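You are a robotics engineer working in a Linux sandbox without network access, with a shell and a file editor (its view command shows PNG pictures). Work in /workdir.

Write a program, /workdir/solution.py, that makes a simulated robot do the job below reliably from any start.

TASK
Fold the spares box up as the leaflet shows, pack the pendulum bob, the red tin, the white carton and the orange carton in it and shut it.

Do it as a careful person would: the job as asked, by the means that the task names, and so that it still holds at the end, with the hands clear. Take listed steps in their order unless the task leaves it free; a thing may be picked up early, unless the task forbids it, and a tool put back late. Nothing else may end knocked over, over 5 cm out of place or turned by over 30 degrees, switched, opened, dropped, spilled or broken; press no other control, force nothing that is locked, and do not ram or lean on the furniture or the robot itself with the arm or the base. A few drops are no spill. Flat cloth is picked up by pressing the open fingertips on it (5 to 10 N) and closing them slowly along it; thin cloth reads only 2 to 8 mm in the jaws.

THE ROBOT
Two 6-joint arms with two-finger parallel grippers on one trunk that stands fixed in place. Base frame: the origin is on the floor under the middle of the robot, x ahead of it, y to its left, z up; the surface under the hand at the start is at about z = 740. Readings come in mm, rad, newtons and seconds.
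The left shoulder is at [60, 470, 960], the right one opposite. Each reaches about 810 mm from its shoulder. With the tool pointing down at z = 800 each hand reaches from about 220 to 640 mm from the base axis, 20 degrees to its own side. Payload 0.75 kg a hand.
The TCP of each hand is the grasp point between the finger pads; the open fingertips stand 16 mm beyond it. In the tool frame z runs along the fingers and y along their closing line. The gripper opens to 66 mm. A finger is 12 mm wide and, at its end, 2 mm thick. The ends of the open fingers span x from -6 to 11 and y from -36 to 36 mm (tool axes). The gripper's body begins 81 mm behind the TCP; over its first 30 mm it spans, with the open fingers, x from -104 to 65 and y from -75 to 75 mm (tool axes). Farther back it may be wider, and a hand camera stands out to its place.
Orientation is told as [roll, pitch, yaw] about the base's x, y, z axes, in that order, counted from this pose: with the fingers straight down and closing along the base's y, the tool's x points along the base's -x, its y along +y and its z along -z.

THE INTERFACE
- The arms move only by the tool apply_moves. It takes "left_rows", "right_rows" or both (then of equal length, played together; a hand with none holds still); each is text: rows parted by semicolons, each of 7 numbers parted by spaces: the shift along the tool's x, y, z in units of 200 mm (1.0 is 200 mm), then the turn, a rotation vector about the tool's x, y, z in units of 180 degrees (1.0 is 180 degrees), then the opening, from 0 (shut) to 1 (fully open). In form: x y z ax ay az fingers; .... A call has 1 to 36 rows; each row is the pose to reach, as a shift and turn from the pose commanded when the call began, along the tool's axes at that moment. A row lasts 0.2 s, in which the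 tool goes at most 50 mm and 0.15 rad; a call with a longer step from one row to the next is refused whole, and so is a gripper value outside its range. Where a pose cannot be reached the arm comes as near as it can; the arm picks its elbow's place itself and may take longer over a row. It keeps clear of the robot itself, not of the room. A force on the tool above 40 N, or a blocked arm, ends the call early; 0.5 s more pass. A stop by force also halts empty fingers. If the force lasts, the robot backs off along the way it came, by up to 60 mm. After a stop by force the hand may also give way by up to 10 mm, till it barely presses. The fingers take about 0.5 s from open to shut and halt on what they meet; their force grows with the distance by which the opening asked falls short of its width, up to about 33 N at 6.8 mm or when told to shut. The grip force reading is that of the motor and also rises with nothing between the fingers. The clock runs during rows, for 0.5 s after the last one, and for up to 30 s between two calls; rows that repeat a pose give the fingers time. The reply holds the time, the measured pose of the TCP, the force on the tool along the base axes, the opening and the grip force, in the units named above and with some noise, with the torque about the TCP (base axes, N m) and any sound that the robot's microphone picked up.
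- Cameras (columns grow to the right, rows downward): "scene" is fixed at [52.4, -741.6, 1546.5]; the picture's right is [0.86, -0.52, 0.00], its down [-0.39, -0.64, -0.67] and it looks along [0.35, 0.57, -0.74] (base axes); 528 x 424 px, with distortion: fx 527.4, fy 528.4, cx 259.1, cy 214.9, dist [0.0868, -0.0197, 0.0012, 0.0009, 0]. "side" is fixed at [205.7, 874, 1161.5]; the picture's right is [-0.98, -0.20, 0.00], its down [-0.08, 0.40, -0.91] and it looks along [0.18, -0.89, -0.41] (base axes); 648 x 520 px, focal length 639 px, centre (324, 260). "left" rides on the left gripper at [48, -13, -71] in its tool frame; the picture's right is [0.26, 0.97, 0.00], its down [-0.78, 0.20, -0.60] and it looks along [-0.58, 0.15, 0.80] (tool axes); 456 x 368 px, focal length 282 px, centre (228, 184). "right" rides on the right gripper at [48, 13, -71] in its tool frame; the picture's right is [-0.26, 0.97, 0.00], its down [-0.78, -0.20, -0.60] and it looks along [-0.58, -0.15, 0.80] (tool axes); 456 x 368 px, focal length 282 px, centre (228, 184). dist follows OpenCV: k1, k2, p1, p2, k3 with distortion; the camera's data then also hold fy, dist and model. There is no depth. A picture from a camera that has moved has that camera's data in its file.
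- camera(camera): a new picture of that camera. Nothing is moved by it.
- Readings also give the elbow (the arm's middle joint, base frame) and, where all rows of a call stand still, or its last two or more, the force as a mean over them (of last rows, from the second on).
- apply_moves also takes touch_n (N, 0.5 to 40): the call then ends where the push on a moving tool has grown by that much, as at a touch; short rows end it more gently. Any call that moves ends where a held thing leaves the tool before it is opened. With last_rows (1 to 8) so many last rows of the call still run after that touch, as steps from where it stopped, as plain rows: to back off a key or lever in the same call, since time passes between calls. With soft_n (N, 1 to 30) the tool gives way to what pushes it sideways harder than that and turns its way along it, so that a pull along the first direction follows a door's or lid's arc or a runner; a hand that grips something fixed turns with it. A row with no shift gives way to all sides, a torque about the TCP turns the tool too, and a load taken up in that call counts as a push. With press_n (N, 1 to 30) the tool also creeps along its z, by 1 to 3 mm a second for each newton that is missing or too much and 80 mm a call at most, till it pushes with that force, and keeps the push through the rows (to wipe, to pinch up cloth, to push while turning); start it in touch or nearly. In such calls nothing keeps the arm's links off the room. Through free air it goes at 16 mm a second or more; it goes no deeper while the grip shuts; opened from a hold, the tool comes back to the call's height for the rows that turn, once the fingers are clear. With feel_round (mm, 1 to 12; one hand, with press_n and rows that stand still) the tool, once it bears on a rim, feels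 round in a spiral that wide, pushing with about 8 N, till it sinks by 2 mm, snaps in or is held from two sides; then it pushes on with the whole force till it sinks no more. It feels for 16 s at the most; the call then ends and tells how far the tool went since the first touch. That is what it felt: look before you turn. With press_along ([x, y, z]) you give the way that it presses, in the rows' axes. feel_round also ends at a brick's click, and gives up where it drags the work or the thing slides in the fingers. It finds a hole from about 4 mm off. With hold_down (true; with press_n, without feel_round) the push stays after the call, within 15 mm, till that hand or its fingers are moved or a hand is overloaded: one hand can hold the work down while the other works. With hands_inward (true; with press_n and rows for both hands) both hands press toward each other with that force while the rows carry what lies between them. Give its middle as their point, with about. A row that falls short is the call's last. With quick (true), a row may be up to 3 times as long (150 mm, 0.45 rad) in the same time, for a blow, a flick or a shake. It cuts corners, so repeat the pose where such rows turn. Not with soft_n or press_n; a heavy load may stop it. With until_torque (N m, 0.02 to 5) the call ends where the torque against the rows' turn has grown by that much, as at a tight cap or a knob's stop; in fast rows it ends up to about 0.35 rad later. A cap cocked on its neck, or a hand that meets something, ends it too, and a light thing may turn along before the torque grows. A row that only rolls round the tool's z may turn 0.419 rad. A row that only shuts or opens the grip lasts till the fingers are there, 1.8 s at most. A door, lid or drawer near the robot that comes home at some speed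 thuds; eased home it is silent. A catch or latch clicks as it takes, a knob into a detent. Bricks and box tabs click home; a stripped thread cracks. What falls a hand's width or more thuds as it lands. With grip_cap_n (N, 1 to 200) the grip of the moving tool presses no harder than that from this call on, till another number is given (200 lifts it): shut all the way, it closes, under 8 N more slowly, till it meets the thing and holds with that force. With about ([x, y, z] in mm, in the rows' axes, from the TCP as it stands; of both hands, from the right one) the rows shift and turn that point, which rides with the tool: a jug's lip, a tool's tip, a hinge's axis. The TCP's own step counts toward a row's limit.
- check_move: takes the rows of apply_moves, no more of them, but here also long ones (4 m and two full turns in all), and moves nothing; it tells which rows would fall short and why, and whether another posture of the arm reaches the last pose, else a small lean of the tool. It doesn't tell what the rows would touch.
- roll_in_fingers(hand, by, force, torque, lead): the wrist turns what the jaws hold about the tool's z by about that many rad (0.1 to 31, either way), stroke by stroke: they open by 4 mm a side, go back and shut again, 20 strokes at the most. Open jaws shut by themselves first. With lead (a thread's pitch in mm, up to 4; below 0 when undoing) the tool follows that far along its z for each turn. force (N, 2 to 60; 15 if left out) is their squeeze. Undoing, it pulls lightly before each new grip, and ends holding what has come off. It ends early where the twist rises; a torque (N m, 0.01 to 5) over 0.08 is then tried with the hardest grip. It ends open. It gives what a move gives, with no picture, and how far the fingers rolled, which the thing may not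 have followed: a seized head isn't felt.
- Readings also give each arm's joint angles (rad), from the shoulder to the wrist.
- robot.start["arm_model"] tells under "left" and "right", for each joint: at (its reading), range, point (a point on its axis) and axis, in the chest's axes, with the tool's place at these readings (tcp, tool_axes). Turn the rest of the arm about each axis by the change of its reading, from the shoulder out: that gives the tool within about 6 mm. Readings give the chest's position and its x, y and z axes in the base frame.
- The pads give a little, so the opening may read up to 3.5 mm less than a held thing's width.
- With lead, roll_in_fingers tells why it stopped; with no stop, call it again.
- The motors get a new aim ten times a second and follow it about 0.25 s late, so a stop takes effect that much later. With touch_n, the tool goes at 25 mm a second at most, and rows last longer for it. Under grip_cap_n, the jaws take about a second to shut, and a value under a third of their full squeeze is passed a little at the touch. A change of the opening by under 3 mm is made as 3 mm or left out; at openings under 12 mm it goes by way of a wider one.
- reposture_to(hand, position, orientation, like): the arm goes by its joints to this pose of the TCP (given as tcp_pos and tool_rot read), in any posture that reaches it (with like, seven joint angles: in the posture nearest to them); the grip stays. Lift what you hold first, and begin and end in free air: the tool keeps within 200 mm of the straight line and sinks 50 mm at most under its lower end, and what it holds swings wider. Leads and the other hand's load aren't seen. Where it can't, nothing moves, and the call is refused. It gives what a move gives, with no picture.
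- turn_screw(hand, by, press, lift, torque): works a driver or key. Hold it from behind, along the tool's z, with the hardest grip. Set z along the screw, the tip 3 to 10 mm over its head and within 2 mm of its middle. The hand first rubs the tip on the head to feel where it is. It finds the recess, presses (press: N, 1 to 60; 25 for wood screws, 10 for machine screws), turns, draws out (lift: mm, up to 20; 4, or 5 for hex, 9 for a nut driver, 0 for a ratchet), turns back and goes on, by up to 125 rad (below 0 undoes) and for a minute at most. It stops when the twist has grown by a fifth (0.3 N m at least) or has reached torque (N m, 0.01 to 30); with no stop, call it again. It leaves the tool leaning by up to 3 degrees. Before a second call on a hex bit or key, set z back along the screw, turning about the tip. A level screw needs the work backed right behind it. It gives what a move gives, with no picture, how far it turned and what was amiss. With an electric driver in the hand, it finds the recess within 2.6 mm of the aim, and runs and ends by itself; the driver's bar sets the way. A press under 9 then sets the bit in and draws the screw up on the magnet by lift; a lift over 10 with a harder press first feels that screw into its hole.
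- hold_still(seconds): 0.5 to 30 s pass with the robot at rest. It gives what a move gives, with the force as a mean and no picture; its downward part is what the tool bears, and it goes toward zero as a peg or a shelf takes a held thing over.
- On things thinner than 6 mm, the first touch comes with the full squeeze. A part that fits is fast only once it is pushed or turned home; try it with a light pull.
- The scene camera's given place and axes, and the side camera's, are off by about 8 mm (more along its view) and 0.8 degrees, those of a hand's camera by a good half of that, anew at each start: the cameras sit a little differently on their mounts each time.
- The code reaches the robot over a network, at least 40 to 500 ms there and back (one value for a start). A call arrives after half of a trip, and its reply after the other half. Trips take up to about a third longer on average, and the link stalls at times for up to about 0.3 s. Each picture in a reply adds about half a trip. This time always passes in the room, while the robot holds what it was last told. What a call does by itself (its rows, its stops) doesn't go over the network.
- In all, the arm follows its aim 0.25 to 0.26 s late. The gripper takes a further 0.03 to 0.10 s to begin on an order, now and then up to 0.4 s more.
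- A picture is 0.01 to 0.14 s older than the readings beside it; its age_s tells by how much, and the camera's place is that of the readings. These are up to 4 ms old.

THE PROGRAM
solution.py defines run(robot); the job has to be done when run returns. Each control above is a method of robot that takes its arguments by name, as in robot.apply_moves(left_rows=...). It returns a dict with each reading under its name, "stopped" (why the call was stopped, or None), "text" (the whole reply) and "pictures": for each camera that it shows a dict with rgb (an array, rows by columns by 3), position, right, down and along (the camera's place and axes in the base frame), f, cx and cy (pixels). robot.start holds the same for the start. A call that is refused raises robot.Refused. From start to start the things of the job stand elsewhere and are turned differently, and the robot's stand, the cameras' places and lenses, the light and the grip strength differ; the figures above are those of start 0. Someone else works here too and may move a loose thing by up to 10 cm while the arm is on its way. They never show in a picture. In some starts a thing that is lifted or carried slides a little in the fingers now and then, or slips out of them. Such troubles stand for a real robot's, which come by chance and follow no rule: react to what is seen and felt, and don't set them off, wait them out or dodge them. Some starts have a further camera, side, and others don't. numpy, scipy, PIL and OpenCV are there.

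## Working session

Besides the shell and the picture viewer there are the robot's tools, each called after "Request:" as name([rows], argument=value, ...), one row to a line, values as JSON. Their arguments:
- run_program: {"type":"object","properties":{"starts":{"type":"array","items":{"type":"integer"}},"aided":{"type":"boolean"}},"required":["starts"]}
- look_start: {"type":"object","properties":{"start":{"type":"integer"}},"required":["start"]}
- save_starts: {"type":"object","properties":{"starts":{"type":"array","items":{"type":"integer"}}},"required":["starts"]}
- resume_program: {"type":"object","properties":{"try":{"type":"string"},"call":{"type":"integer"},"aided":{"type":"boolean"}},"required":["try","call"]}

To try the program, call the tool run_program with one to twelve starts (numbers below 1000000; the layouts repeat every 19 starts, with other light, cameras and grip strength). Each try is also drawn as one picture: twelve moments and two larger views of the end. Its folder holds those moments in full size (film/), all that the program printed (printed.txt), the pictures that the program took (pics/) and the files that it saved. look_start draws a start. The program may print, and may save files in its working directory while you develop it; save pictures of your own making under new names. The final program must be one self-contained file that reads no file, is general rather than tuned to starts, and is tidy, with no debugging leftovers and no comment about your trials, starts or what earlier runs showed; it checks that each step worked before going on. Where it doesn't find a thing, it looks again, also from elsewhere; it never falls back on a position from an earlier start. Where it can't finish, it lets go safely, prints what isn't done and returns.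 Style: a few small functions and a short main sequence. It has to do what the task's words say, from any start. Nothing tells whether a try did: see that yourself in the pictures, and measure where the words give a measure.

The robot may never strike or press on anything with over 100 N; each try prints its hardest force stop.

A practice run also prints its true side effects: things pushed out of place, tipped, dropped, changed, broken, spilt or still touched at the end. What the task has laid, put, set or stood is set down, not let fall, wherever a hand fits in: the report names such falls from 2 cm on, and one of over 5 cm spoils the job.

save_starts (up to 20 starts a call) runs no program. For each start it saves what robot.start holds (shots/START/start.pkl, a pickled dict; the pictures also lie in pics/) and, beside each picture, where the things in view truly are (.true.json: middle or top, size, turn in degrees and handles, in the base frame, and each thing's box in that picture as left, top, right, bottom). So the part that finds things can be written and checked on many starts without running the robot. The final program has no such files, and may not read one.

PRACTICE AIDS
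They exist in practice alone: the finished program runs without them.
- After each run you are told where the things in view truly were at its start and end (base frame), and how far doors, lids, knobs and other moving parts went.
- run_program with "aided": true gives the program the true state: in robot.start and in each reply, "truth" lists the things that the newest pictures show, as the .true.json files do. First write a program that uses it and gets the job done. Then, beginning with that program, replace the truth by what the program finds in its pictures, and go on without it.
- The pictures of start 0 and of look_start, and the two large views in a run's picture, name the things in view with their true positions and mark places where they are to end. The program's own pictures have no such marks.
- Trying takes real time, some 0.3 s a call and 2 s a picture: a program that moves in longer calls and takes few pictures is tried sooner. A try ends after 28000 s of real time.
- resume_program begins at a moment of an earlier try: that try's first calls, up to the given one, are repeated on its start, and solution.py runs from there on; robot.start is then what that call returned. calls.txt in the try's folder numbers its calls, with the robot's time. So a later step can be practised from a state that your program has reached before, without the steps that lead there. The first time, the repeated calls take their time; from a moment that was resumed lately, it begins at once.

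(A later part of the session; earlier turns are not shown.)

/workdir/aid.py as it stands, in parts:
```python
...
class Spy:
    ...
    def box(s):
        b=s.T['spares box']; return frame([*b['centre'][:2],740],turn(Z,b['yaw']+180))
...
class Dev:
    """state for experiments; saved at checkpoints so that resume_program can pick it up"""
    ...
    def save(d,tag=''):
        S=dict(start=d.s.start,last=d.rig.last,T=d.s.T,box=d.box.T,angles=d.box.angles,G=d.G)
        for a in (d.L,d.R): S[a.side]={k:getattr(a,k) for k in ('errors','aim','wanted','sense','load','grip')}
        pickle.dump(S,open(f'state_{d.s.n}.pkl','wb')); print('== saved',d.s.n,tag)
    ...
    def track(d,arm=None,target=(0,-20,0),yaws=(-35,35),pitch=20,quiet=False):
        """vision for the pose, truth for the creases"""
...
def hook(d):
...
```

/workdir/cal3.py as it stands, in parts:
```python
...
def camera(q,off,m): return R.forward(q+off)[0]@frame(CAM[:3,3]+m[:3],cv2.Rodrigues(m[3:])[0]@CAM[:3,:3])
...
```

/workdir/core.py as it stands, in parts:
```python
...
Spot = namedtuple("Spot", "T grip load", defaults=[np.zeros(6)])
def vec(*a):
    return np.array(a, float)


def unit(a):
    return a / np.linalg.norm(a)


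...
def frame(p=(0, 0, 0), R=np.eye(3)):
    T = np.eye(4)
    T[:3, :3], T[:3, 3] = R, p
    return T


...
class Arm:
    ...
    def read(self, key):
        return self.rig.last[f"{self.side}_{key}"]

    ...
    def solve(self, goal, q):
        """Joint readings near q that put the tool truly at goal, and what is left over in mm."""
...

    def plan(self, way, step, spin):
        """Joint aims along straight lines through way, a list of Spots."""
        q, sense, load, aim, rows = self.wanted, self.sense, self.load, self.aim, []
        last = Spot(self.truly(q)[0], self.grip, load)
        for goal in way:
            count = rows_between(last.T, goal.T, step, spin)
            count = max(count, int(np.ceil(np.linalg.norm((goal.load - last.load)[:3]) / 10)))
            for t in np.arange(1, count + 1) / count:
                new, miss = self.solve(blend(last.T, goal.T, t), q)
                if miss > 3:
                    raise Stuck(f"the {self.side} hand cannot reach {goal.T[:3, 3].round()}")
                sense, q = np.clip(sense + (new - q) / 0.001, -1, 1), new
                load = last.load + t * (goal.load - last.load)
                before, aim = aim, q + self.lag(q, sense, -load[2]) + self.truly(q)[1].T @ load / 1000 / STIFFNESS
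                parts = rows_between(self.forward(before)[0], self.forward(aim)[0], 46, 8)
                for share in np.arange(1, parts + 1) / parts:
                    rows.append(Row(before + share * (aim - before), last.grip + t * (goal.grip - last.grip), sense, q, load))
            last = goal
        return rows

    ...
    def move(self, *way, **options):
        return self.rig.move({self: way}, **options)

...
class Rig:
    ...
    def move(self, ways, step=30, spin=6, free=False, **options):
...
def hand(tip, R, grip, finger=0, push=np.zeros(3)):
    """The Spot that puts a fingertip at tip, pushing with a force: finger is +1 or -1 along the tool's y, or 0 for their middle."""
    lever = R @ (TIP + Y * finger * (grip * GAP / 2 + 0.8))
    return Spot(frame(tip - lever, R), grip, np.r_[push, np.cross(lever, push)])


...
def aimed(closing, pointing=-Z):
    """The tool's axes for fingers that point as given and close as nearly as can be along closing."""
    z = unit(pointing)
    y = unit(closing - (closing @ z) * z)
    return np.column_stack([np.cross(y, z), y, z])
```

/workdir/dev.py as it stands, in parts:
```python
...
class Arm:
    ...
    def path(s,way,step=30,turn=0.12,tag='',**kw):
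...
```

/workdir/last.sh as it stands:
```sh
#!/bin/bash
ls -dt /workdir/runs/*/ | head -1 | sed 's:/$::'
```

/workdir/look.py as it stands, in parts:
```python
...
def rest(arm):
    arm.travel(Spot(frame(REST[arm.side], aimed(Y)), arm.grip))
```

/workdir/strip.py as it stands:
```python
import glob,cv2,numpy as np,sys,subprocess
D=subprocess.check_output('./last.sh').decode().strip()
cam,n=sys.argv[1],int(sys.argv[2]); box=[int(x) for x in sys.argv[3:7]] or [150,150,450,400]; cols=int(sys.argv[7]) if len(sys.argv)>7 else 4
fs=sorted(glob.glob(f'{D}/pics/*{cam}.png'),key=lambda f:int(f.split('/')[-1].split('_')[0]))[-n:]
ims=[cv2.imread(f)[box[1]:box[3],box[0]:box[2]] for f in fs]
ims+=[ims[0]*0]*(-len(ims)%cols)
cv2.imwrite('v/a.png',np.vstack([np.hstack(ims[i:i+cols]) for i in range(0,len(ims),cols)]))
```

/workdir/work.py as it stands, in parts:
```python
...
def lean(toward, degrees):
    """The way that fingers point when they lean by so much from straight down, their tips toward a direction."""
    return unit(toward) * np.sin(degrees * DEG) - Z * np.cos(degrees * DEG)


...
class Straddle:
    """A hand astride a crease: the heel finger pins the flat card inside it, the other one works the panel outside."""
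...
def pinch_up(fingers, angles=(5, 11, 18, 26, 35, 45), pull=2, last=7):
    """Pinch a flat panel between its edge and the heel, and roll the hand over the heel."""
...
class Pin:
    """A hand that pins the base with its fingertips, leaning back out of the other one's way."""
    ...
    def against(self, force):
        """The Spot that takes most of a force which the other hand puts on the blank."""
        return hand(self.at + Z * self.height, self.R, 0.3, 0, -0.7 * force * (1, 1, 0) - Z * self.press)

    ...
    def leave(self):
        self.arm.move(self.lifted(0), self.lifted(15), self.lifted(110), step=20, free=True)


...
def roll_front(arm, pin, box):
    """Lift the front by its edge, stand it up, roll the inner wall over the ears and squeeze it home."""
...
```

Request:
resume_program(try="044_start14", call=273, aided=true)

```text
start 14: the program ran to its end; ended at 459 s after 15 calls; force stops 0; side effects: wp roll is still touched; wp inner is still touched; picture: runs/047_start14/film.png
truly, at the start (base frame, mm): spares box middle [365.0, -130.0, 741.0], turned 171.0 degrees; pendulum bob middle [343.0, 99.0, 749.0], turned -134.0 degrees; spares box inside top [365.0, -131.0, 743.0], turned 171.0 degrees; red tin middle [439.0, 160.0, 749.0], turned 12.0 degrees; white carton middle [322.0, 244.0, 749.0], turned 73.0 degrees; orange carton middle [583.0, -30.0, 750.0], turned -1.0 degrees; spares box right side middle [255.0, -112.0, 741.0], turned to 0.0 degrees (shut 90.0, open 0.0); spares box back wall middle [348.0, -240.0, 741.0], turned to -0.0 degrees (shut 90.0, open 0.0); spares box front wall middle [382.0, -20.0, 741.0], turned to -0.0 degrees (shut 90.0, open 0.0); spares box right back ear middle [238.0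, -222.0, 741.0], turned to 0.0 degrees (shut 90.0, open 0.0); spares box left side middle [475.0, -147.0, 741.0], turned to 0.0 degrees (shut 90.0, open 0.0); spares box right front ear middle [273.0, -1.0, 741.0], turned to -0.0 degrees (shut 90.0, open 0.0); spares box wall top middle [387.0, 8.0, 741.0], turned to -0.0 degrees (shut 90.0, open 0.0); spares box left back ear middle [458.0, -256.0, 741.0], turned to 0.0 degrees (shut 90.0, open 0.0); spares box inner wall middle [391.0, 35.0, 741.0], turned to 0.0 degrees (shut 90.0, open 0.0); spares box left front ear middle [492.0, -36.0, 741.0], turned to -0.0 degrees (shut 90.0, open 0.0)
truly, at the end (base frame, mm): spares box middle [392.0, -102.0, 741.0], turned 177.0 degrees; pendulum bob middle [346.0, 144.0, 749.0], turned -126.0 degrees; spares box inside top [392.0, -104.0, 743.0], turned 177.0 degrees; red tin middle [439.0, 160.0, 749.0], turned 12.0 degrees; white carton middle [322.0, 244.0, 749.0], turned 73.0 degrees; orange carton middle [583.0, -30.0, 750.0], turned -1.0 degrees; spares box inner wall middle [400.0, 62.0, 752.0], turned to 14.8 degrees (shut 90.0, open 0.0); spares box wall top middle [398.0, 37.0, 742.0], turned to 8.9 degrees (shut 90.0, open 0.0); spares box front wall middle [397.0, 9.0, 741.0], turned to -0.3 degrees (shut 90.0, open 0.0); spares box right front ear middle [326.0, -12.0, 776.0], turned to 82.0 degrees (shut 90.0, open 0.0); spares box left front ear middle [468.0, -18.0, 776.0], turned to 81.6 degrees (shut 90.0, open 0.0); spares box right side middle [295.0, -98.0, 764.0], turned to 65.4 degrees (shut 90.0, open 0.0); spares box left side middle [489.0, -107.0, 764.0], turned to 63.4 degrees (shut 90.0, open 0.0); spares box lid flap middle [377.0, -421.0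, 742.0], turned to 0.0 degrees (shut 90.0, open 0.0); spares box lid middle [382.0, -319.0, 741.0], turned to 0.0 degrees (shut 90.0, open 0.0); spares box right lid wing middle [281.0, -318.0, 742.0], turned to 0.0 degrees (shut 90.0, open 0.0)
truly, parts that move: spares box right side turns from 90 (shut) to 0 (open) degrees: 0 at the start, 0 to 65.4 on the way, 65.4 at the end; spares box back wall turns from 90 (shut) to 0 (open) degrees: -0 at the start, -0 to 0.1 on the way, 0 at the end; spares box front wall turns from 90 (shut) to 0 (open) degrees: -0 at the start, -0.3 to 0.2 on the way, -0.3 at the end; spares box right back ear turns from 90 (shut) to 0 (open) degrees: 0 at the start, 0 to 79.3 on the way, 79.3 at the end; spares box left side turns from 90 (shut) to 0 (open) degrees: 0 at the start, 0 to 63.4 on the way, 63.4 at the end; spares box right front ear turns from 90 (shut) to 0 (open) degrees: -0 at the start, -0 to 82.1 on the way, 82 at the end; spares box wall top turns from 90 (shut) to 0 (open) degrees: -0 at the start, -0 to 8.9 on the way, 8.9 at the end; spares box left back ear turns from 90 (shut) to 0 (open) degrees: 0 at the start, 0 to 80.6 on the way, 80.6 at the end
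```

```bash
cd /workdir; D=$(./last.sh); cat $D/log.txt; python3 strip.py side 16
```

```text
278 I press A [-13.2   4. ] B [54.2 -0.1] phi -0.1 g 65.6/65.9 N 0.2 [ 3  4 16] 392 -103 -2 
280 I pinch A [-5.5  2.6] B [46.9  0.6] phi 0.3 g 48.6/50.8 N 7.9 [ 8  6 17] 392 -102 -3 
282 I 5 A [-5.2  2.8] B [46.1  4. ] phi 3.9 g 45.5/49.7 N 12.7 [ 9  8 18] 392 -102 -3 
284 I 11 A [-5.1  2.3] B [45.9  8. ] phi 7.4 g 45.5/49.7 N 12.4 [10  8 17] 392 -102 -3 
286 I 18 A [-4.8  2.1] B [44.9 13.2] phi 10.9 g 45.5/49.4 N 12.4 [14 10 20] 392 -102 -3 
288 I 26 A [-5.2  2.5] B [42.6 19.5] phi 14.8 g 45.5/49.1 N 11.9 [15 11 22] 392 -102 -3 
Traceback (most recent call last):
  File "/workdir/aid.py", line 36, in run
    try: f(Spy(robot))
         ~^^^^^^^^^^^^
  File "solution.py", line 8, in run
    pinch_up(Straddle(L,d.box,'inner wall'),(5,11,18,26,30)); rest(L)
    ~~~~~~~~^^^^^^^^^^^^^^^^^^^^^^^^^^^^^^^^^^^^^^^^^^^^^^^^
  File "/workdir/work.py", line 71, in pinch_up
    arm.move(fingers.spot(last, tilt, width, press=18, pull=pull)._replace(grip=arm.grip - tighter * 3.1 / GAP))
    ~~~~~~~~^^^^^^^^^^^^^^^^^^^^^^^^^^^^^^^^^^^^^^^^^^^^^^^^^^^^^^^^^^^^^^^^^^^^^^^^^^^^^^^^^^^^^^^^^^^^^^^^^^^^
  File "/workdir/core.py", line 172, in move
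    return self.rig.move({self: way}, **options)
           ~~~~~~~~~~~~~^^^^^^^^^^^^^^^^^^^^^^^^
  File "/workdir/core.py", line 218, in move
    plans = {arm: arm.plan(way, step, spin) for arm, way in ways.items()}
                  ~~~~~~~~^^^^^^^^^^^^^^^^^
  File "/workdir/core.py", line 154, in plan
    raise Stuck(f"the {self.side} hand cannot reach {goal.T[:3, 3].round()}")
core.Stuck: the left hand cannot reach [392.  50. 768.]
Traceback (most recent call last):
  File "/workdir/strip.py", line 6, in <module>
    ims+=[ims[0]*0]*(-len(ims)%cols)
          ~~~^^^
IndexError: list index out of range
```

View /workdir/v/a.png

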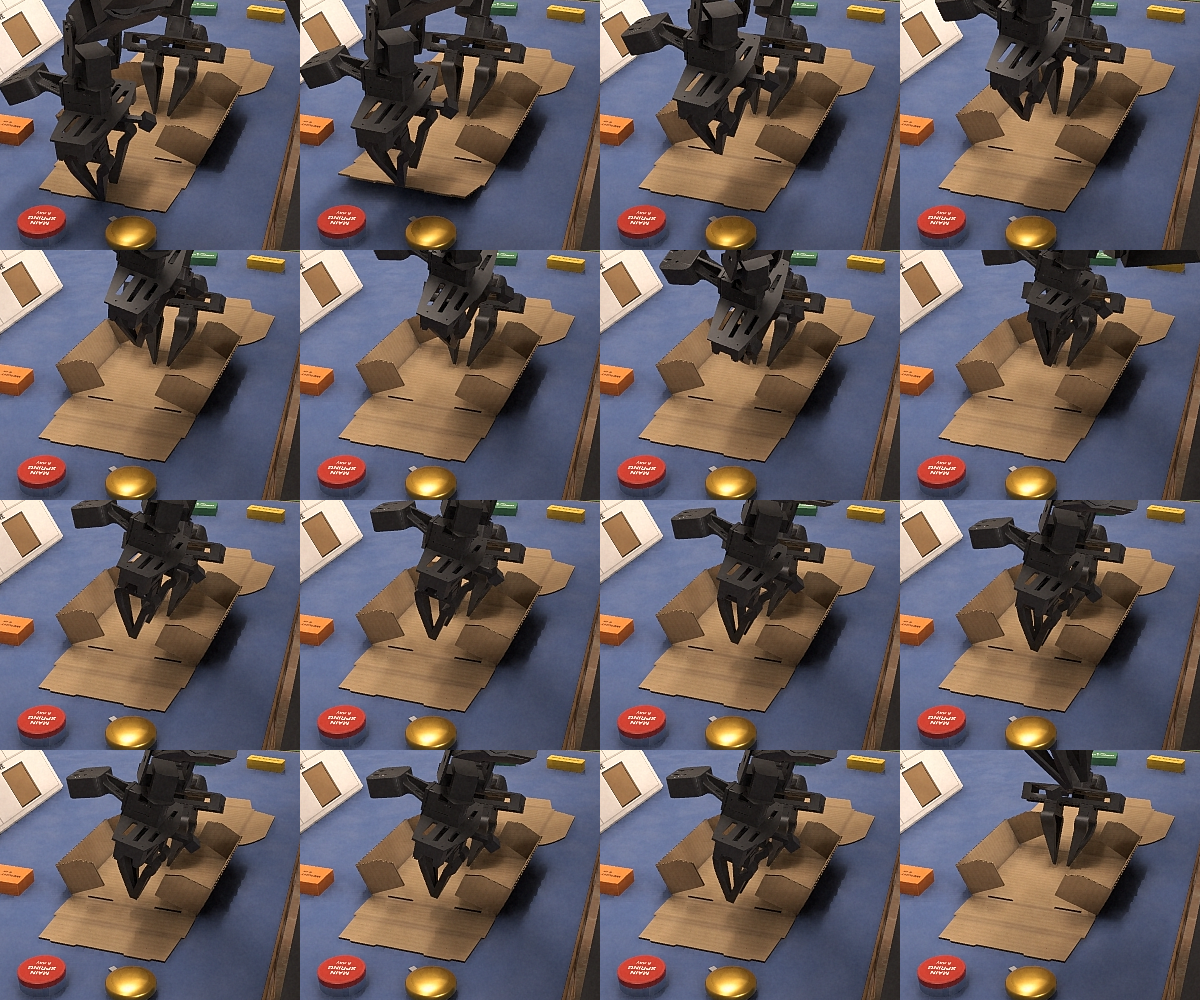

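```bash
cd /workdir; cat > solution.py <<'E'
import sys; sys.path.insert(0,'/workdir')
from aid import *
from work import *
@guard
def run(s):
    d=Dev(s,('044_start14',273)); R,L=d.R,d.L; hook(d); s.hide=('RB','LB')
    R.move(Spot(frame(Z*60)@R.pose,R.grip),free=True); rest(L)
    pin=Pin(R,d.box,(0,-20),(0,-1),25)
    a=pin.at.copy(); way=[]
    for t in np.linspace(0,1,5):
        pin.at=a+t*vec(-12,-42,0); way.append(pin.against(vec(2,6,0)))
    R.move(*way,pin.against(np.zeros(3))); pin.leave(); d.track(target=(0,60,0))
    pinch_up(Straddle(R,d.box,'inner wall'),(5,11,18,26,35,45,52))
    pin=Pin(R,d.box,(0,-35),(0,-1),30); d.track(L,target=(0,90,0)); d.save()
    roll_front(L,pin,d.box)
    d.track(L,target=(0,60,0))
    d.save(); s.camera(camera='side'); s.camera(camera='scene')
E
```

```text
(no output)
```

Request:
resume_program(try="044_start14", call=273, aided=true)

```text
start 14: the program ran to its end; ended at 461 s after 11 calls; force stops 0; side effects: none; picture: runs/048_start14/film.png
truly, at the start (base frame, mm): spares box middle [365.0, -130.0, 741.0], turned 171.0 degrees; pendulum bob middle [343.0, 99.0, 749.0], turned -134.0 degrees; spares box inside top [365.0, -131.0, 743.0], turned 171.0 degrees; red tin middle [439.0, 160.0, 749.0], turned 12.0 degrees; white carton middle [322.0, 244.0, 749.0], turned 73.0 degrees; orange carton middle [583.0, -30.0, 750.0], turned -1.0 degrees; spares box right side middle [255.0, -112.0, 741.0], turned to 0.0 degrees (shut 90.0, open 0.0); spares box back wall middle [348.0, -240.0, 741.0], turned to -0.0 degrees (shut 90.0, open 0.0); spares box front wall middle [382.0, -20.0, 741.0], turned to -0.0 degrees (shut 90.0, open 0.0); spares box right back ear middle [238.0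, -222.0, 741.0], turned to 0.0 degrees (shut 90.0, open 0.0); spares box left side middle [475.0, -147.0, 741.0], turned to 0.0 degrees (shut 90.0, open 0.0); spares box right front ear middle [273.0, -1.0, 741.0], turned to -0.0 degrees (shut 90.0, open 0.0); spares box wall top middle [387.0, 8.0, 741.0], turned to -0.0 degrees (shut 90.0, open 0.0); spares box left back ear middle [458.0, -256.0, 741.0], turned to 0.0 degrees (shut 90.0, open 0.0); spares box inner wall middle [391.0, 35.0, 741.0], turned to 0.0 degrees (shut 90.0, open 0.0); spares box left front ear middle [492.0, -36.0, 741.0], turned to -0.0 degrees (shut 90.0, open 0.0)
truly, at the end (base frame, mm): spares box middle [380.0, -138.0, 741.0], turned 178.0 degrees; pendulum bob middle [346.0, 144.0, 749.0], turned -126.0 degrees; spares box inside top [380.0, -140.0, 743.0], turned 178.0 degrees; red tin middle [439.0, 160.0, 749.0], turned 12.0 degrees; white carton middle [322.0, 244.0, 749.0], turned 73.0 degrees; orange carton middle [583.0, -30.0, 750.0], turned -1.0 degrees; spares box inner wall middle [386.0, 28.0, 742.0], turned to -0.1 degrees (shut 90.0, open 0.0); spares box wall top middle [385.0, 1.0, 742.0], turned to -0.0 degrees (shut 90.0, open 0.0); spares box front wall middle [384.0, -27.0, 742.0], turned to 0.1 degrees (shut 90.0, open 0.0); spares box right front ear middle [313.0, -48.0, 776.0], turned to 81.7 degrees (shut 90.0, open 0.0); spares box left front ear middle [455.0, -53.0, 776.0], turned to 81.2 degrees (shut 90.0, open 0.0); spares box right side middle [283.0, -134.0, 764.0], turned to 65.4 degrees (shut 90.0, open 0.0); spares box left side middle [477.0, -142.0, 764.0], turned to 63.4 degrees (shut 90.0, open 0.0); pendulum spider middle [452.0, 330.0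, 765.0], turned -92.0 degrees; spares box right back ear middle [304.0, -223.0, 775.0], turned to 79.2 degrees (shut 90.0, open 0.0); spares box left back ear middle [449.0, -229.0, 776.0], turned to 80.4 degrees (shut 90.0, open 0.0)
truly, parts that move: spares box right side turns from 90 (shut) to 0 (open) degrees: 0 at the start, 0 to 65.4 on the way, 65.4 at the end; spares box back wall turns from 90 (shut) to 0 (open) degrees: -0 at the start, -0 to 0.1 on the way, 0 at the end; spares box front wall turns from 90 (shut) to 0 (open) degrees: -0 at the start, -0 to 0.1 on the way, 0.1 at the end; spares box right back ear turns from 90 (shut) to 0 (open) degrees: 0 at the start, 0 to 79.3 on the way, 79.2 at the end; spares box left side turns from 90 (shut) to 0 (open) degrees: 0 at the start, 0 to 63.4 on the way, 63.4 at the end; spares box right front ear turns from 90 (shut) to 0 (open) degrees: -0 at the start, -0 to 82.1 on the way, 81.7 at the end; spares box wall top turns from 90 (shut) to 0 (open) degrees: -0 at the start, -0 to -0 on the way, -0 at the end; spares box left back ear turns from 90 (shut) to 0 (open) degrees: 0 at the start, 0 to 80.6 on the way, 80.4 at the end
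```

```bash
cd /workdir; D=$(./last.sh); cat $D/log.txt; python3 strip.py side 16
```

```text
283 track [-1.7 -1.1 -0.1  0.1 -0.  -0.1] 242 {'RS': -0.0, 'LS': -0.8, 'RF': 0.4, 'LF': 1.0, 'RB': -0.1, 'LB': -0.1} box 380 -138 -2 | RS=65.4 LS=63.4 RF=81.7 LF=81.2
ast):
  File "/workdir/aid.py", line 36, in run
    try: f(Spy(robot))
         ~^^^^^^^^^^^^
  File "solution.py", line 13, in run
    pinch_up(Straddle(R,d.box,'inner wall'),(5,11,18,26,35,45,52))
    ~~~~~~~~^^^^^^^^^^^^^^^^^^^^^^^^^^^^^^^^^^^^^^^^^^^^^^^^^^^^^^
  File "/workdir/work.py", line 63, in pinch_up
    fingers.set_down(first, -4, first + length + 4)
    ~~~~~~~~~~~~~~~~^^^^^^^^^^^^^^^^^^^^^^^^^^^^^^^
  File "/workdir/work.py", line 48, in set_down
    return self.arm.move(*[self.spot(inside, tilt, width, 0, *down) for down in ((12, 0), (CARD, 0), (CARD, 14))], step=14)
           ~~~~~~~~~~~~~^^^^^^^^^^^^^^^^^^^^^^^^^^^^^^^^^^^^^^^^^^^^^^^^^^^^^^^^^^^^^^^^^^^^^^^^^^^^^^^^^^^^^^^^^^^^^^^^^^^
  File "/workdir/core.py", line 172, in move
    return self.rig.move({self: way}, **options)
           ~~~~~~~~~~~~~^^^^^^^^^^^^^^^^^^^^^^^^
  File "/workdir/core.py", line 218, in move
    plans = {arm: arm.plan(way, step, spin) for arm, way in ways.items()}
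                  ~~~~~~~~^^^^^^^^^^^^^^^^^
  File "/workdir/core.py", line 154, in plan
    raise Stuck(f"the {self.side} hand cannot reach {goal.T[:3, 3].round()}")
core.Stuck: the right hand cannot reach [378.  21. 766.]
Traceback (most recent call last):
  File "/workdir/strip.py", line 6, in <module>
    ims+=[ims[0]*0]*(-len(ims)%cols)
          ~~~^^^
IndexError: list index out of range
```

```bash
cd /workdir; cat off.py; cat layouts.py | head -30; python3 - <<'E'
from off import *
from work import *
rig=make(14) if 'make' in globals() else rig
a=rig.right
print(a.limits, a.points)
for z in (740,790,850,950):
  row=[]
  for sl in (-45,-30,-15,0,10,20,30,45,60,80):
    out=unit(vec(0.6,0.8,0)); best=0; lo=None
    for r in range(150,850,5):
        p=vec(60,-470,z)+out*r
        T=hand(p,aimed(np.cross(Z,out),lean(out,sl)),0).T
        q,m=a.solve(T,vec(0.9,0.5,1.4,0,1.2,0))
        if m<1: best=r; lo=lo or r
    row.append((sl,lo,best))
  print(z,row)
E
```

```text
# offline helpers: a fake robot for kinematics
import pickle
from core import *
np.set_printoptions(precision=2,suppress=True,linewidth=200)
class Fake:
    def __init__(s,n): s.start=pickle.load(open(f'/workdir/shots/{n}/start.pkl','rb'))
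def rig(n=14): return Rig(Fake(n))
def lean(direction,deg): return -Z*np.cos(deg*DEG)+unit(direction)*np.sin(deg*DEG)
import json,glob,cv2,numpy as np
from boxfit import PANELS
ims=[]
S=0.27
def px(p): return (int((560-p[1])*S),int((900-p[0])*S))
names=set()
for n in range(19):
    T={}
    for f in glob.glob(f'shots/{n}/pics/*.true.json'):
        for t in json.load(open(f))['things']: T[t['name']]=t
    im=np.full((int(900*S),int(1400*S),3),255,np.uint8)
    for x in (215,400,600): cv2.line(im,px((x,560)),px((x,-840)),(220,220,220),1)
    for y in (400,200,0,-200,-400,-600): cv2.line(im,px((0,y)),px((900,y)),(220,220,220),1)
    for y in (470,-470): cv2.circle(im,px((60,y)),int(600*S),(255,200,200),1)
    b=T['spares box']; th=np.radians(b['yaw']+180); R=np.array([[np.cos(th),-np.sin(th)],[np.sin(th),np.cos(th)]])
    for P in PANELS.values(): cv2.polylines(im,[np.array([px(R@p+b['centre'][:2]) for p in P[3]])],True,(40,100,160),1)
    for k,t in T.items():
        if k.startswith('spares box') and 'leaflet' not in k or 'size' not in t or 'centre' not in t: continue
        names.add(k)
        th=np.radians(t['yaw']); R=np.array([[np.cos(th),-np.sin(th)],[np.sin(th),np.cos(th)]]); a,c=np.array(t['size'][:2])/2
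        col=(0,0,255) if k in('pendulum bob','red tin','white carton','orange carton') else (0,140,0)
        cv2.polylines(im,[np.array([px(R@p+t['centre'][:2]) for p in((a,c),(-a,c),(-a,-c),(a,-c))])],True,col,1)
        cv2.putText(im,k.split()[-1][:2] if 'carton' not in k else k[:2],px(t['centre']),0,0.35,col,1)
    cv2.putText(im,str(n),(3,15),0,0.6,(0,0,0),2); cv2.rectangle(im,(0,0),im.shape[1::-1],(0,0,0),1); ims.append(im)
ims.append(ims[0]*0)
cv2.imwrite('v/a.png',np.vstack([np.hstack(ims[i:i+4]) for i in range(0,20,4)])); print(names)Traceback (most recent call last):
  File "<stdin>", line 4, in <module>
AttributeError: 'function' object has no attribute 'right'
```

```bash
cd /workdir; python3 - <<'E'
from off import *
from work import *
a=rig(14).right
print(a.limits.T, a.points.T)
for z in (740,790,850,950):
  row=[]
  for sl in (-45,-30,-15,0,10,20,30,45,60,80):
    out=unit(vec(0.6,0.8,0)); best=0; lo=None
    for r in range(150,850,5):
        p=vec(60,-470,z)+out*r
        T=hand(p,aimed(np.cross(Z,out),lean(out,sl)),0).T
        q,m=a.solve(T,vec(0.9,0.5,1.4,0,1.2,0))
        if m<1: best=r; lo=lo or r
    row.append((sl,lo,best))
  print(z,row)
E
python3 layouts.py
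```

```text
[[-3.05 -1.82  0.03 -3.05 -1.83 -3.05]
 [ 3.05  1.22  3.11  3.05  2.2   3.05]] [[  60.1   60.1  148.5  271.3  332.7  331.6]
 [-469.9 -469.9 -356.5 -199.  -120.3 -121.6]
 [ 911.7  959.8 1229.7 1241.1 1246.8 1142. ]]
740 [(-45, 150, 415), (-30, 150, 475), (-15, 150, 530), (0, 150, 590), (10, 150, 625), (20, 155, 660), (30, 185, 690), (45, 200, 720), (60, 270, 730), (80, 390, 695)]
790 [(-45, 150, 435), (-30, 150, 485), (-15, 150, 540), (0, 150, 595), (10, 150, 630), (20, 150, 670), (30, 190, 700), (45, 235, 740), (60, 245, 760), (80, 365, 745)]
850 [(-45, 150, 425), (-30, 150, 485), (-15, 150, 535), (0, 150, 590), (10, 150, 630), (20, 150, 665), (30, 150, 705), (45, 220, 750), (60, 270, 780), (80, 325, 780)]
950 [(-45, 150, 370), (-30, 150, 450), (-15, 150, 510), (0, 150, 565), (10, 150, 605), (20, 150, 645), (30, 150, 685), (45, 150, 740), (60, 165, 780), (80, 290, 810)]
{'red tin', 'white carton', 'pendulum bob', 'gilt bezel ring', 'spares box leaflet', 'orange carton', 'pendulum spider'}
```

View /workdir/v/a.png

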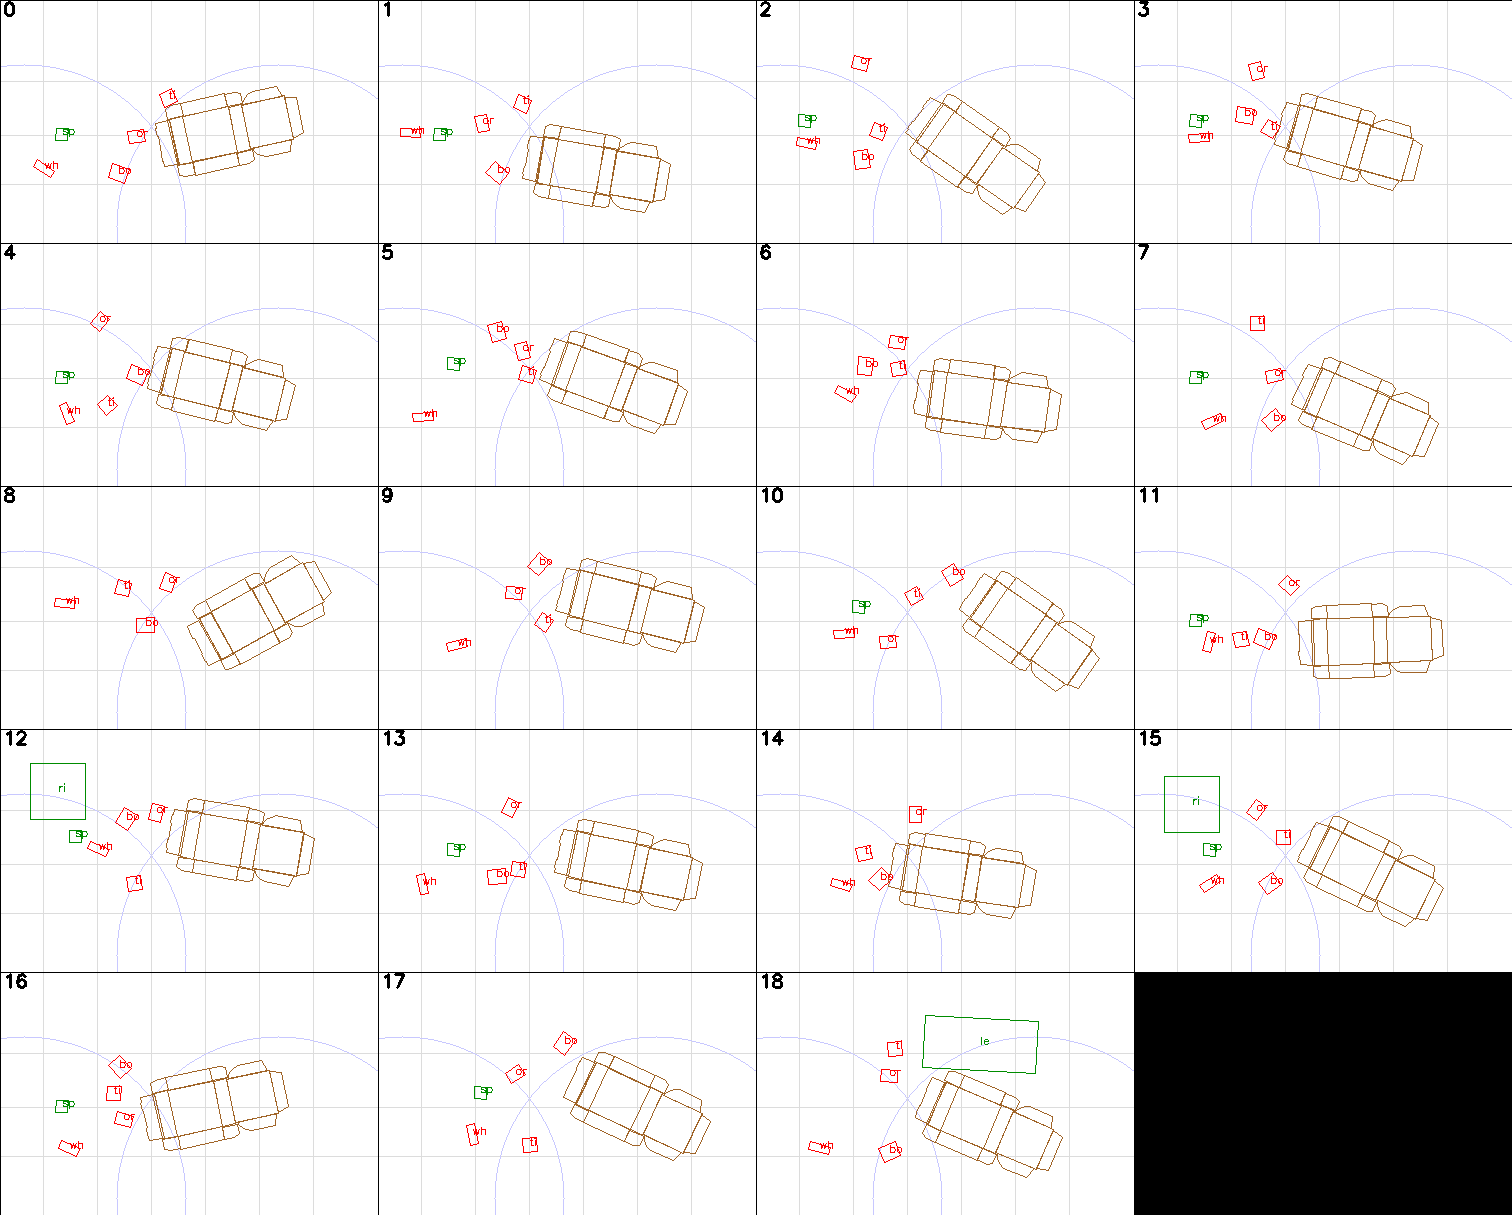

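```bash
cd /workdir; cat >> aid.py <<'E'
def shove(d,to,arm=None,place=(0,-20),back=(0,-1)):
    import work
    arm=arm or d.R
    pin=work.Pin(arm,d.box,place,back,25); a=pin.at.copy(); way=[]; sh=vec(*to,740)-d.box.T[:3,3]; sh+=unit(sh)*6
    for t in np.linspace(0,1,int(np.linalg.norm(sh)/8)+2):
        pin.at=a+t*sh; way.append(pin.against(-6*unit(sh)))
    arm.move(*way,pin.against(np.zeros(3))); pin.leave(); d.track(arm,target=(0,0,0))
E
cat > solution.py <<'E'
import sys; sys.path.insert(0,'/workdir')
from aid import *
from work import *
@guard
def run(s):
    d=Dev(s,('044_start14',273)); R,L=d.R,d.L; hook(d); s.hide=('RB','LB')
    R.move(Spot(frame(Z*60)@R.pose,R.grip),free=True); rest(L)
    shove(d,(385,-170))
    pinch_up(Straddle(R,d.box,'inner wall'),(5,11,18,26,35,45,52)); d.track()
    shove(d,(385,-100))
    pin=Pin(R,d.box,(0,-35),(0,-1),30); d.track(L,target=(0,90,0)); d.save()
    roll_front(L,pin,d.box)
    d.track(L,target=(0,60,0))
    d.save(); s.camera(camera='side'); s.camera(camera='scene')
E
```

```text
(no output)
```

Request:
resume_program(try="044_start14", call=273, aided=true)

```text
start 14: the program ran to its end; ended at 518 s after 48 calls; force stops 0; side effects: wp is still touched; picture: runs/049_start14/film.png
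truly, at the start (base frame, mm): spares box middle [365.0, -130.0, 741.0], turned 171.0 degrees; pendulum bob middle [343.0, 99.0, 749.0], turned -134.0 degrees; spares box inside top [365.0, -131.0, 743.0], turned 171.0 degrees; red tin middle [439.0, 160.0, 749.0], turned 12.0 degrees; white carton middle [322.0, 244.0, 749.0], turned 73.0 degrees; orange carton middle [583.0, -30.0, 750.0], turned -1.0 degrees; spares box right side middle [255.0, -112.0, 741.0], turned to 0.0 degrees (shut 90.0, open 0.0); spares box back wall middle [348.0, -240.0, 741.0], turned to -0.0 degrees (shut 90.0, open 0.0); spares box front wall middle [382.0, -20.0, 741.0], turned to -0.0 degrees (shut 90.0, open 0.0); spares box right back ear middle [238.0, -222.0, 741.0], turned to 0.0 degrees (shut 90.0, open 0.0); spares box left side middle [475.0, -147.0, 741.0], turned to 0.0 degrees (shut 90.0, open 0.0); spares box right front ear middle [273.0, -1.0, 741.0], turned to -0.0 degrees (shut 90.0, open 0.0); spares box wall top middle [387.0, 8.0, 741.0], turned to -0.0 degrees (shut 90.0, open 0.0); spares box left back ear middle [458.0, -256.0, 741.0], turned to 0.0 degrees (shut 90.0, open 0.0); spares box inner wall middle [391.0, 35.0, 741.0], turned to 0.0 degrees (shut 90.0, open 0.0); spares box left front ear middle [492.0, -36.0, 741.0], turned to -0.0 degrees (shut 90.0, open 0.0)
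truly, at the end (base frame, mm): spares box middle [400.0, -101.0, 741.0], turned 178.0 degrees; pendulum bob middle [346.0, 144.0, 749.0], turned -126.0 degrees; spares box inside top [399.0, -103.0, 743.0], turned 178.0 degrees; red tin middle [439.0, 160.0, 749.0], turned 12.0 degrees; white carton middle [322.0, 244.0, 749.0], turned 73.0 degrees; orange carton middle [583.0, -30.0, 750.0], turned -1.0 degrees; spares box back wall middle [395.0, -213.0, 741.0], turned to 0.1 degrees (shut 90.0, open 0.0); spares box left back ear middle [469.0, -192.0, 775.0], turned to 80.2 degrees (shut 90.0, open 0.0); spares box right back ear middle [324.0, -187.0, 775.0], turned to 78.9 degrees (shut 90.0, open 0.0); spares box left side middle [497.0, -105.0, 764.0], turned to 63.4 degrees (shut 90.0, open 0.0); spares box right side middle [303.0, -98.0, 764.0], turned to 65.4 degrees (shut 90.0, open 0.0); spares box right front ear middle [333.0, -11.0, 776.0], turned to 80.9 degrees (shut 90.0, open 0.0); spares box left front ear middle [475.0, -16.0, 776.0], turned to 80.5 degrees (shut 90.0, open 0.0); spares box front wall middle [404.0, 10.0, 742.0], turned to 0.1 degrees (shut 90.0, open 0.0); spares box lid middle [391.0, -318.0, 742.0], turned to -0.1 degrees (shut 90.0, open 0.0); spares box wall top middle [405.0, 38.0, 742.0], turned to -0.3 degrees (shut 90.0, open 0.0)
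truly, parts that move: spares box right side turns from 90 (shut) to 0 (open) degrees: 0 at the start, 0 to 65.4 on the way, 65.4 at the end; spares box back wall turns from 90 (shut) to 0 (open) degrees: -0 at the start, -0 to 0.1 on the way, 0.1 at the end; spares box front wall turns from 90 (shut) to 0 (open) degrees: -0 at the start, -0.3 to 0.3 on the way, 0.1 at the end; spares box right back ear turns from 90 (shut) to 0 (open) degrees: 0 at the start, 0 to 79.3 on the way, 78.9 at the end; spares box left side turns from 90 (shut) to 0 (open) degrees: 0 at the start, 0 to 63.4 on the way, 63.4 at the end; spares box right front ear turns from 90 (shut) to 0 (open) degrees: -0 at the start, -0 to 82.1 on the way, 80.9 at the end; spares box wall top turns from 90 (shut) to 0 (open) degrees: -0 at the start, -0.3 to 7.5 on the way, -0.3 at the end; spares box left back ear turns from 90 (shut) to 0 (open) degrees: 0 at the start, 0 to 80.6 on the way, 80.2 at the end
```

```bash
cd /workdir; D=$(./last.sh); cat $D/log.txt; python3 strip.py side 16
```

```text
283 track [-1.7 -1.3  0.1 -0.  -0.1 -0.1] 249 {'RS': 0.2, 'LS': -1.2, 'RF': 0.4, 'LF': 0.4, 'RB': -0.4, 'LB': -1.3} box 391 -167 -2 | RS=65.4 LS=63.4 RF=81.5 LF=81.1
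286 I press A [-14.6   4.7] B [51.7  0.7] phi -0.1 g 65.6/64.8 N 0.1 [ 1  1 17] 391 -167 -2 
288 I pinch A [-5.2  3. ] B [47.9  1. ] phi 0.3 g 48.6/51.6 N 10.0 [ 5  0 16] 391 -167 -2 
290 I 5 A [-2.5  3.6] B [47.4  5. ] phi 4.8 g 45.5/48.3 N 8.7 [16 -8 15] 391 -168 -2 
292 I 11 A [-1.7  3.9] B [45.2  9.6] phi 9.3 g 42.4/45.6 N 11.6 [15 -8 13] 391 -169 -2 
294 I 18 A [-2.3  3.6] B [43.7 14. ] phi 12.7 g 42.4/45.6 N 10.6 [16 -8 13] 391 -169 -2 
296 I 26 A [-3.1  3.7] B [41.2 19.3] phi 16.6 g 42.4/45.4 N 10.7 [14 -7 13] 391 -170 -2 
298 I 35 A [-3.2  4.1] B [38.3 25.6] phi 23.7 g 42.4/45.1 N 8.7 [13 -8 11] 392 -170 -2 
300 I 45 A [-3.   4.9] B [34.2 32.3] phi 32.4 g 42.4/44.6 N 7.1 [ 9 -6  9] 392 -171 -2 
302 I 52 A [-2.6  5.6] B [30.9 37. ] phi 39.0 g 42.4/44.3 N 6.7 [ 9 -4  6] 392 -171 -2 
304 I open A [-11.9   5.9] B [37.6 51.7] phi 14.8 g 66.0/65.9 N 0.0 [ 0  0 -8] 391 -178 -2 
309 track [-0.7 -0.4  0.2  0.1 -0.1  0.5] 400 {'I': 1.1, 'RS': 0.1, 'LS': -1.0, 'RF': 0.9, 'LF': 1.0, 'RB': -0.2, 'LB': -0.3} box 391 -178 -2 | I~14.8 RS=65.4 LS=63.4 RF=81.4 LF=80.9
317 track [-0.7 -0.9  0.1  0.  -0.1 -0.1] 275 {'I': 1.0, 'RS': 0.1, 'LS': 0.1, 'RF': 0.7, 'LF': 0.4, 'RB': 0.0, 'LB': 0.1} box 399 -102 -2 | I=14.8 RS=65.4 LS=63.4 RF=80.9 LF=80.5
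t))
         ~^^^^^^^^^^^^
  File "solution.py", line 11, in run
    pin=Pin(R,d.box,(0,-35),(0,-1),30); d.track(L,target=(0,90,0)); d.save()
                                        ~~~~~~~^^^^^^^^^^^^^^^^^^^
  File "/workdir/aid.py", line 69, in track
    V=[d.eyes.look(arm,t,turn(Z,bearing(arm,t)+y)@turn(Y,pitch)@aimed(Y),330) for y in yaws]
       ~~~~~~~~~~~^^^^^^^^^^^^^^^^^^^^^^^^^^^^^^^^^^^^^^^^^^^^^^^^^^^^^^^^^^^
  File "/workdir/look.py", line 25, in look
    arm.travel(spot)
    ~~~~~~~~~~^^^^^^
  File "/workdir/core.py", line 198, in travel
    return self.move(*legs, legs[-1], step=40, spin=7.5, free=True, **options)
           ~~~~~~~~~^^^^^^^^^^^^^^^^^^^^^^^^^^^^^^^^^^^^^^^^^^^^^^^^^^^^^^^^^^
  File "/workdir/core.py", line 172, in move
    return self.rig.move({self: way}, **options)
           ~~~~~~~~~~~~~^^^^^^^^^^^^^^^^^^^^^^^^
  File "/workdir/core.py", line 218, in move
    plans = {arm: arm.plan(way, step, spin) for arm, way in ways.items()}
                  ~~~~~~~~^^^^^^^^^^^^^^^^^
  File "/workdir/core.py", line 154, in plan
    raise Stuck(f"the {self.side} hand cannot reach {goal.T[:3, 3].round()}")
core.Stuck: the left hand cannot reach [349.  51. 967.]
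Traceback (most recent call last):
  File "/workdir/strip.py", line 6, in <module>
    ims+=[ims[0]*0]*(-len(ims)%cols)
          ~~~^^^
IndexError: list index out of range
```

```bash
cd /workdir; python3 - <<'E'
s=open('core.py').read()
s=s.replace("def plan(self, way, step, spin):","def plan(self, way, step, spin, slack):").replace("if miss > 3:","if miss > slack:")
s=s.replace("arm.plan(way, step, spin) for","arm.plan(way, step, spin, 50 if free else 4) for")
open('core.py','w').write(s)
E
sed -i "s/shove(d,(385,-100))/shove(d,(378,-100))/" solution.py
```

```text
(no output)
```

Request:
resume_program(try="044_start14", call=273, aided=true)

```text
start 14: the program ran to its end; ended at 568 s after 85 calls; force stops 0; side effects: wp is still touched; picture: runs/050_start14/film.png
truly, at the start (base frame, mm): spares box middle [365.0, -130.0, 741.0], turned 171.0 degrees; pendulum bob middle [343.0, 99.0, 749.0], turned -134.0 degrees; spares box inside top [365.0, -131.0, 743.0], turned 171.0 degrees; red tin middle [439.0, 160.0, 749.0], turned 12.0 degrees; white carton middle [322.0, 244.0, 749.0], turned 73.0 degrees; orange carton middle [583.0, -30.0, 750.0], turned -1.0 degrees; spares box right side middle [255.0, -112.0, 741.0], turned to 0.0 degrees (shut 90.0, open 0.0); spares box back wall middle [348.0, -240.0, 741.0], turned to -0.0 degrees (shut 90.0, open 0.0); spares box front wall middle [382.0, -20.0, 741.0], turned to -0.0 degrees (shut 90.0, open 0.0); spares box right back ear middle [238.0, -222.0, 741.0], turned to 0.0 degrees (shut 90.0, open 0.0); spares box left side middle [475.0, -147.0, 741.0], turned to 0.0 degrees (shut 90.0, open 0.0); spares box right front ear middle [273.0, -1.0, 741.0], turned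 to -0.0 degrees (shut 90.0, open 0.0); spares box wall top middle [387.0, 8.0, 741.0], turned to -0.0 degrees (shut 90.0, open 0.0); spares box left back ear middle [458.0, -256.0, 741.0], turned to 0.0 degrees (shut 90.0, open 0.0); spares box inner wall middle [391.0, 35.0, 741.0], turned to 0.0 degrees (shut 90.0, open 0.0); spares box left front ear middle [492.0, -36.0, 741.0], turned to -0.0 degrees (shut 90.0, open 0.0)
truly, at the end (base frame, mm): spares box middle [389.0, -101.0, 741.0], turned 178.0 degrees; pendulum bob middle [346.0, 144.0, 749.0], turned -126.0 degrees; spares box inside top [389.0, -102.0, 743.0], turned 178.0 degrees; red tin middle [439.0, 160.0, 749.0], turned 12.0 degrees; white carton middle [322.0, 244.0, 749.0], turned 73.0 degrees; orange carton middle [583.0, -30.0, 750.0], turned -1.0 degrees; spares box back wall middle [385.0, -212.0, 741.0], turned to 0.1 degrees (shut 90.0, open 0.0); spares box left back ear middle [459.0, -191.0, 775.0], turned to 80.1 degrees (shut 90.0, open 0.0); spares box right back ear middle [314.0, -186.0, 775.0], turned to 78.9 degrees (shut 90.0, open 0.0); spares box left side middle [487.0, -104.0, 764.0], turned to 63.5 degrees (shut 90.0, open 0.0); spares box right side middle [293.0, -97.0, 764.0], turned to 65.4 degrees (shut 90.0, open 0.0); spares box left front ear middle [464.0, -15.0, 776.0], turned to 80.4 degrees (shut 90.0, open 0.0); spares box right front ear middle [322.0, -10.0, 776.0], turned to 80.9 degrees (shut 90.0, open 0.0); spares box front wall middle [393.0, 11.0, 741.0], turned to -0.0 degrees (shut 90.0, open 0.0); spares box lid middle [381.0, -318.0, 742.0], turned to -0.1 degrees (shut 90.0, open 0.0); spares box wall top middle [394.0, 38.0, 742.0], turned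 to 0.4 degrees (shut 90.0, open 0.0)
truly, parts that move: spares box right side turns from 90 (shut) to 0 (open) degrees: 0 at the start, 0 to 65.4 on the way, 65.4 at the end; spares box back wall turns from 90 (shut) to 0 (open) degrees: -0 at the start, -0 to 0.1 on the way, 0.1 at the end; spares box front wall turns from 90 (shut) to 0 (open) degrees: -0 at the start, -0.2 to 0.1 on the way, -0 at the end; spares box right back ear turns from 90 (shut) to 0 (open) degrees: 0 at the start, 0 to 79.3 on the way, 78.9 at the end; spares box left side turns from 90 (shut) to 0 (open) degrees: 0 at the start, 0 to 63.5 on the way, 63.5 at the end; spares box right front ear turns from 90 (shut) to 0 (open) degrees: -0 at the start, -0 to 82.1 on the way, 80.9 at the end; spares box wall top turns from 90 (shut) to 0 (open) degrees: -0 at the start, -0.5 to 9.1 on the way, 0.4 at the end; spares box left back ear turns from 90 (shut) to 0 (open) degrees: 0 at the start, 0 to 80.6 on the way, 80.1 at the end
```

```bash
cd /workdir; D=$(./last.sh); tail -n +12 $D/log.txt; python3 strip.py side 16
```

```text
319 track [-3.2 -1.5 -0.1 -0.  -0.  -0.6] 98 {'I': -0.3, 'RS': 1.4, 'LS': 0.0, 'RF': -0.3, 'LF': 0.0, 'RB': 0.0, 'LB': 0.0} box 389 -101 -2 | I~1.1 RS=65.4 LS=63.4 RF=80.9 LF=80.5
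== saved 319 
323 front push [ -8.8 170.8   5.9] [ -9.8 139.3  23.1] [ 9 -5 -4] [-2 -4 12] gL 34.3 0.0 box 389 -101 -2 | I=1.1 RS=65.4 LS=63.4 RF=80.9 LF=80.5  
325 front 12 [ -7.2 169.1  15.4] [ -7.9 137.6  32.6] [10 -8 -8] [-1 -4 12] gL 34.3 0.1 box 389 -101 -2 | I=1.1 RS=65.4 LS=63.4 RF=80.9 LF=80.5  
327 front 38 [ -4.1 150.4  50.2] [ -6.3 118.9  67.3] [ 1  0 -8] [-5 -5 12] gL 34.3 0.0 box 389 -101 -2 | I=1.1 RS=65.4 LS=63.4 RF=80.9 LF=80.5  
329 front 64 [ -3.9 115.7  79.3] [-7.4 84.2 96.1] [-5  7  0] [ 0 -2 10] gL 34.3 0.0 box 389 -101 -2 | I=1.1 RS=65.4 LS=63.4 RF=80.9 LF=80.5  
331 front 90 [-3.4 81.2 90. ] [ -8.2  49.7 106.6] [-8 11  3] [ 0 -2 13] gL 34.3 0.0 box 389 -101 -2 | I=1.1 RS=65.4 LS=63.4 RF=80.9 LF=80.5  
333 roll 40 [-9.7 57.5 78.2] [-14.5  25.9  94.5] [-9 13  2] [-4 -5 11] gL 34.3 0.0 box 389 -101 -2 | I=1.1 RS=65.4 LS=63.4 RF=80.9 LF=80.5  
335 roll 80 [-5.5 53.5 52.5] [-9.9 21.5 68.2] [-9 11  5] [-2  0 10] gL 34.3 0.1 box 389 -101 -2 | I=1.1 RS=65.4 LS=63.4 RF=80.9 LF=80.5  
337 roll shut [-3.6 53.9 53.2] [-3.6 52.3 53.2] [-12  20   2] [ 3  2 11] gL 0.0 25.6 box 389 -101 -2 | I=1.1 RS=65.4 LS=63.4 RF=80.9 LF=80.5  
339 roll open [ -3.9 102.9  44.4] [-3.9 54.6 43.3] [ 15 -22  -5] [ 2  1 11] gL 46.7 0.0 box 389 -101 -2 | I=1.1 RS=65.4 LS=63.4 RF=80.9 LF=80.5  
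341 roll 105 [-1.4 97.1 38.9] [-1.2 54.7 38.3] [-7 11  3] [-1 -1 14] gL 40.8 0.1 box 389 -101 -2 | I=1.1 RS=65.4 LS=63.4 RF=80.9 LF=80.5  
343 roll 130 [-0.4 88.5 28.4] [-0.4 60.7 28.2] [ 3 -4  2] [-1 -1 14] gL 26.2 0.0 box 389 -101 -2 | I=1.1 RS=65.4 LS=63.4 RF=80.9 LF=80.5  
345 roll 155 [ 0.4 89.5 17.7] [ 0.4 72.2 17.5] [ 13 -22  -7] [-1 -1 14] gL 15.7 0.0 box 389 -101 -2 | I=1.1 RS=65.4 LS=63.5 RF=80.9 LF=80.5  
347 roll 180 [ 0.7 88.3 20.7] [ 0.7 82.4 20.6] [ 11 -17  -5] [-1 -2 13] gL 4.3 0.2 box 389 -101 -2 | I=1.1 RS=65.4 LS=63.5 RF=80.9 LF=80.5  
349 roll squeeze [ 1.1 85.7 20.7] [ 1.1 84.1 20.7] [ 12 -19  -6] [-1  0 13] gL 0.0 25.7 box 389 -101 -2 | I=1.1 RS=65.4 LS=63.5 RF=80.9 LF=80.5  
351 roll free [ 0.8 99.3 21.9] [ 0.9 71.8 21.7] [ 0 -2 -5] [-1  0 14] gL 25.9 0.1 box 389 -101 -2 | I=1.1 RS=65.4 LS=63.5 RF=80.9 LF=80.5  
356 track [-1.1 -0.1  0.  -0.1 -0.  -0.3] 144 {'I': -0.8, 'RS': 0.3, 'LS': -1.1, 'RF': -0.7, 'LF': 0.2, 'RB': 0.0, 'LB': -0.7} box 389 -101 -2 | I~1.1 RS=65.4 LS=63.5 RF=80.9 LF=80.4
== saved 356 
```

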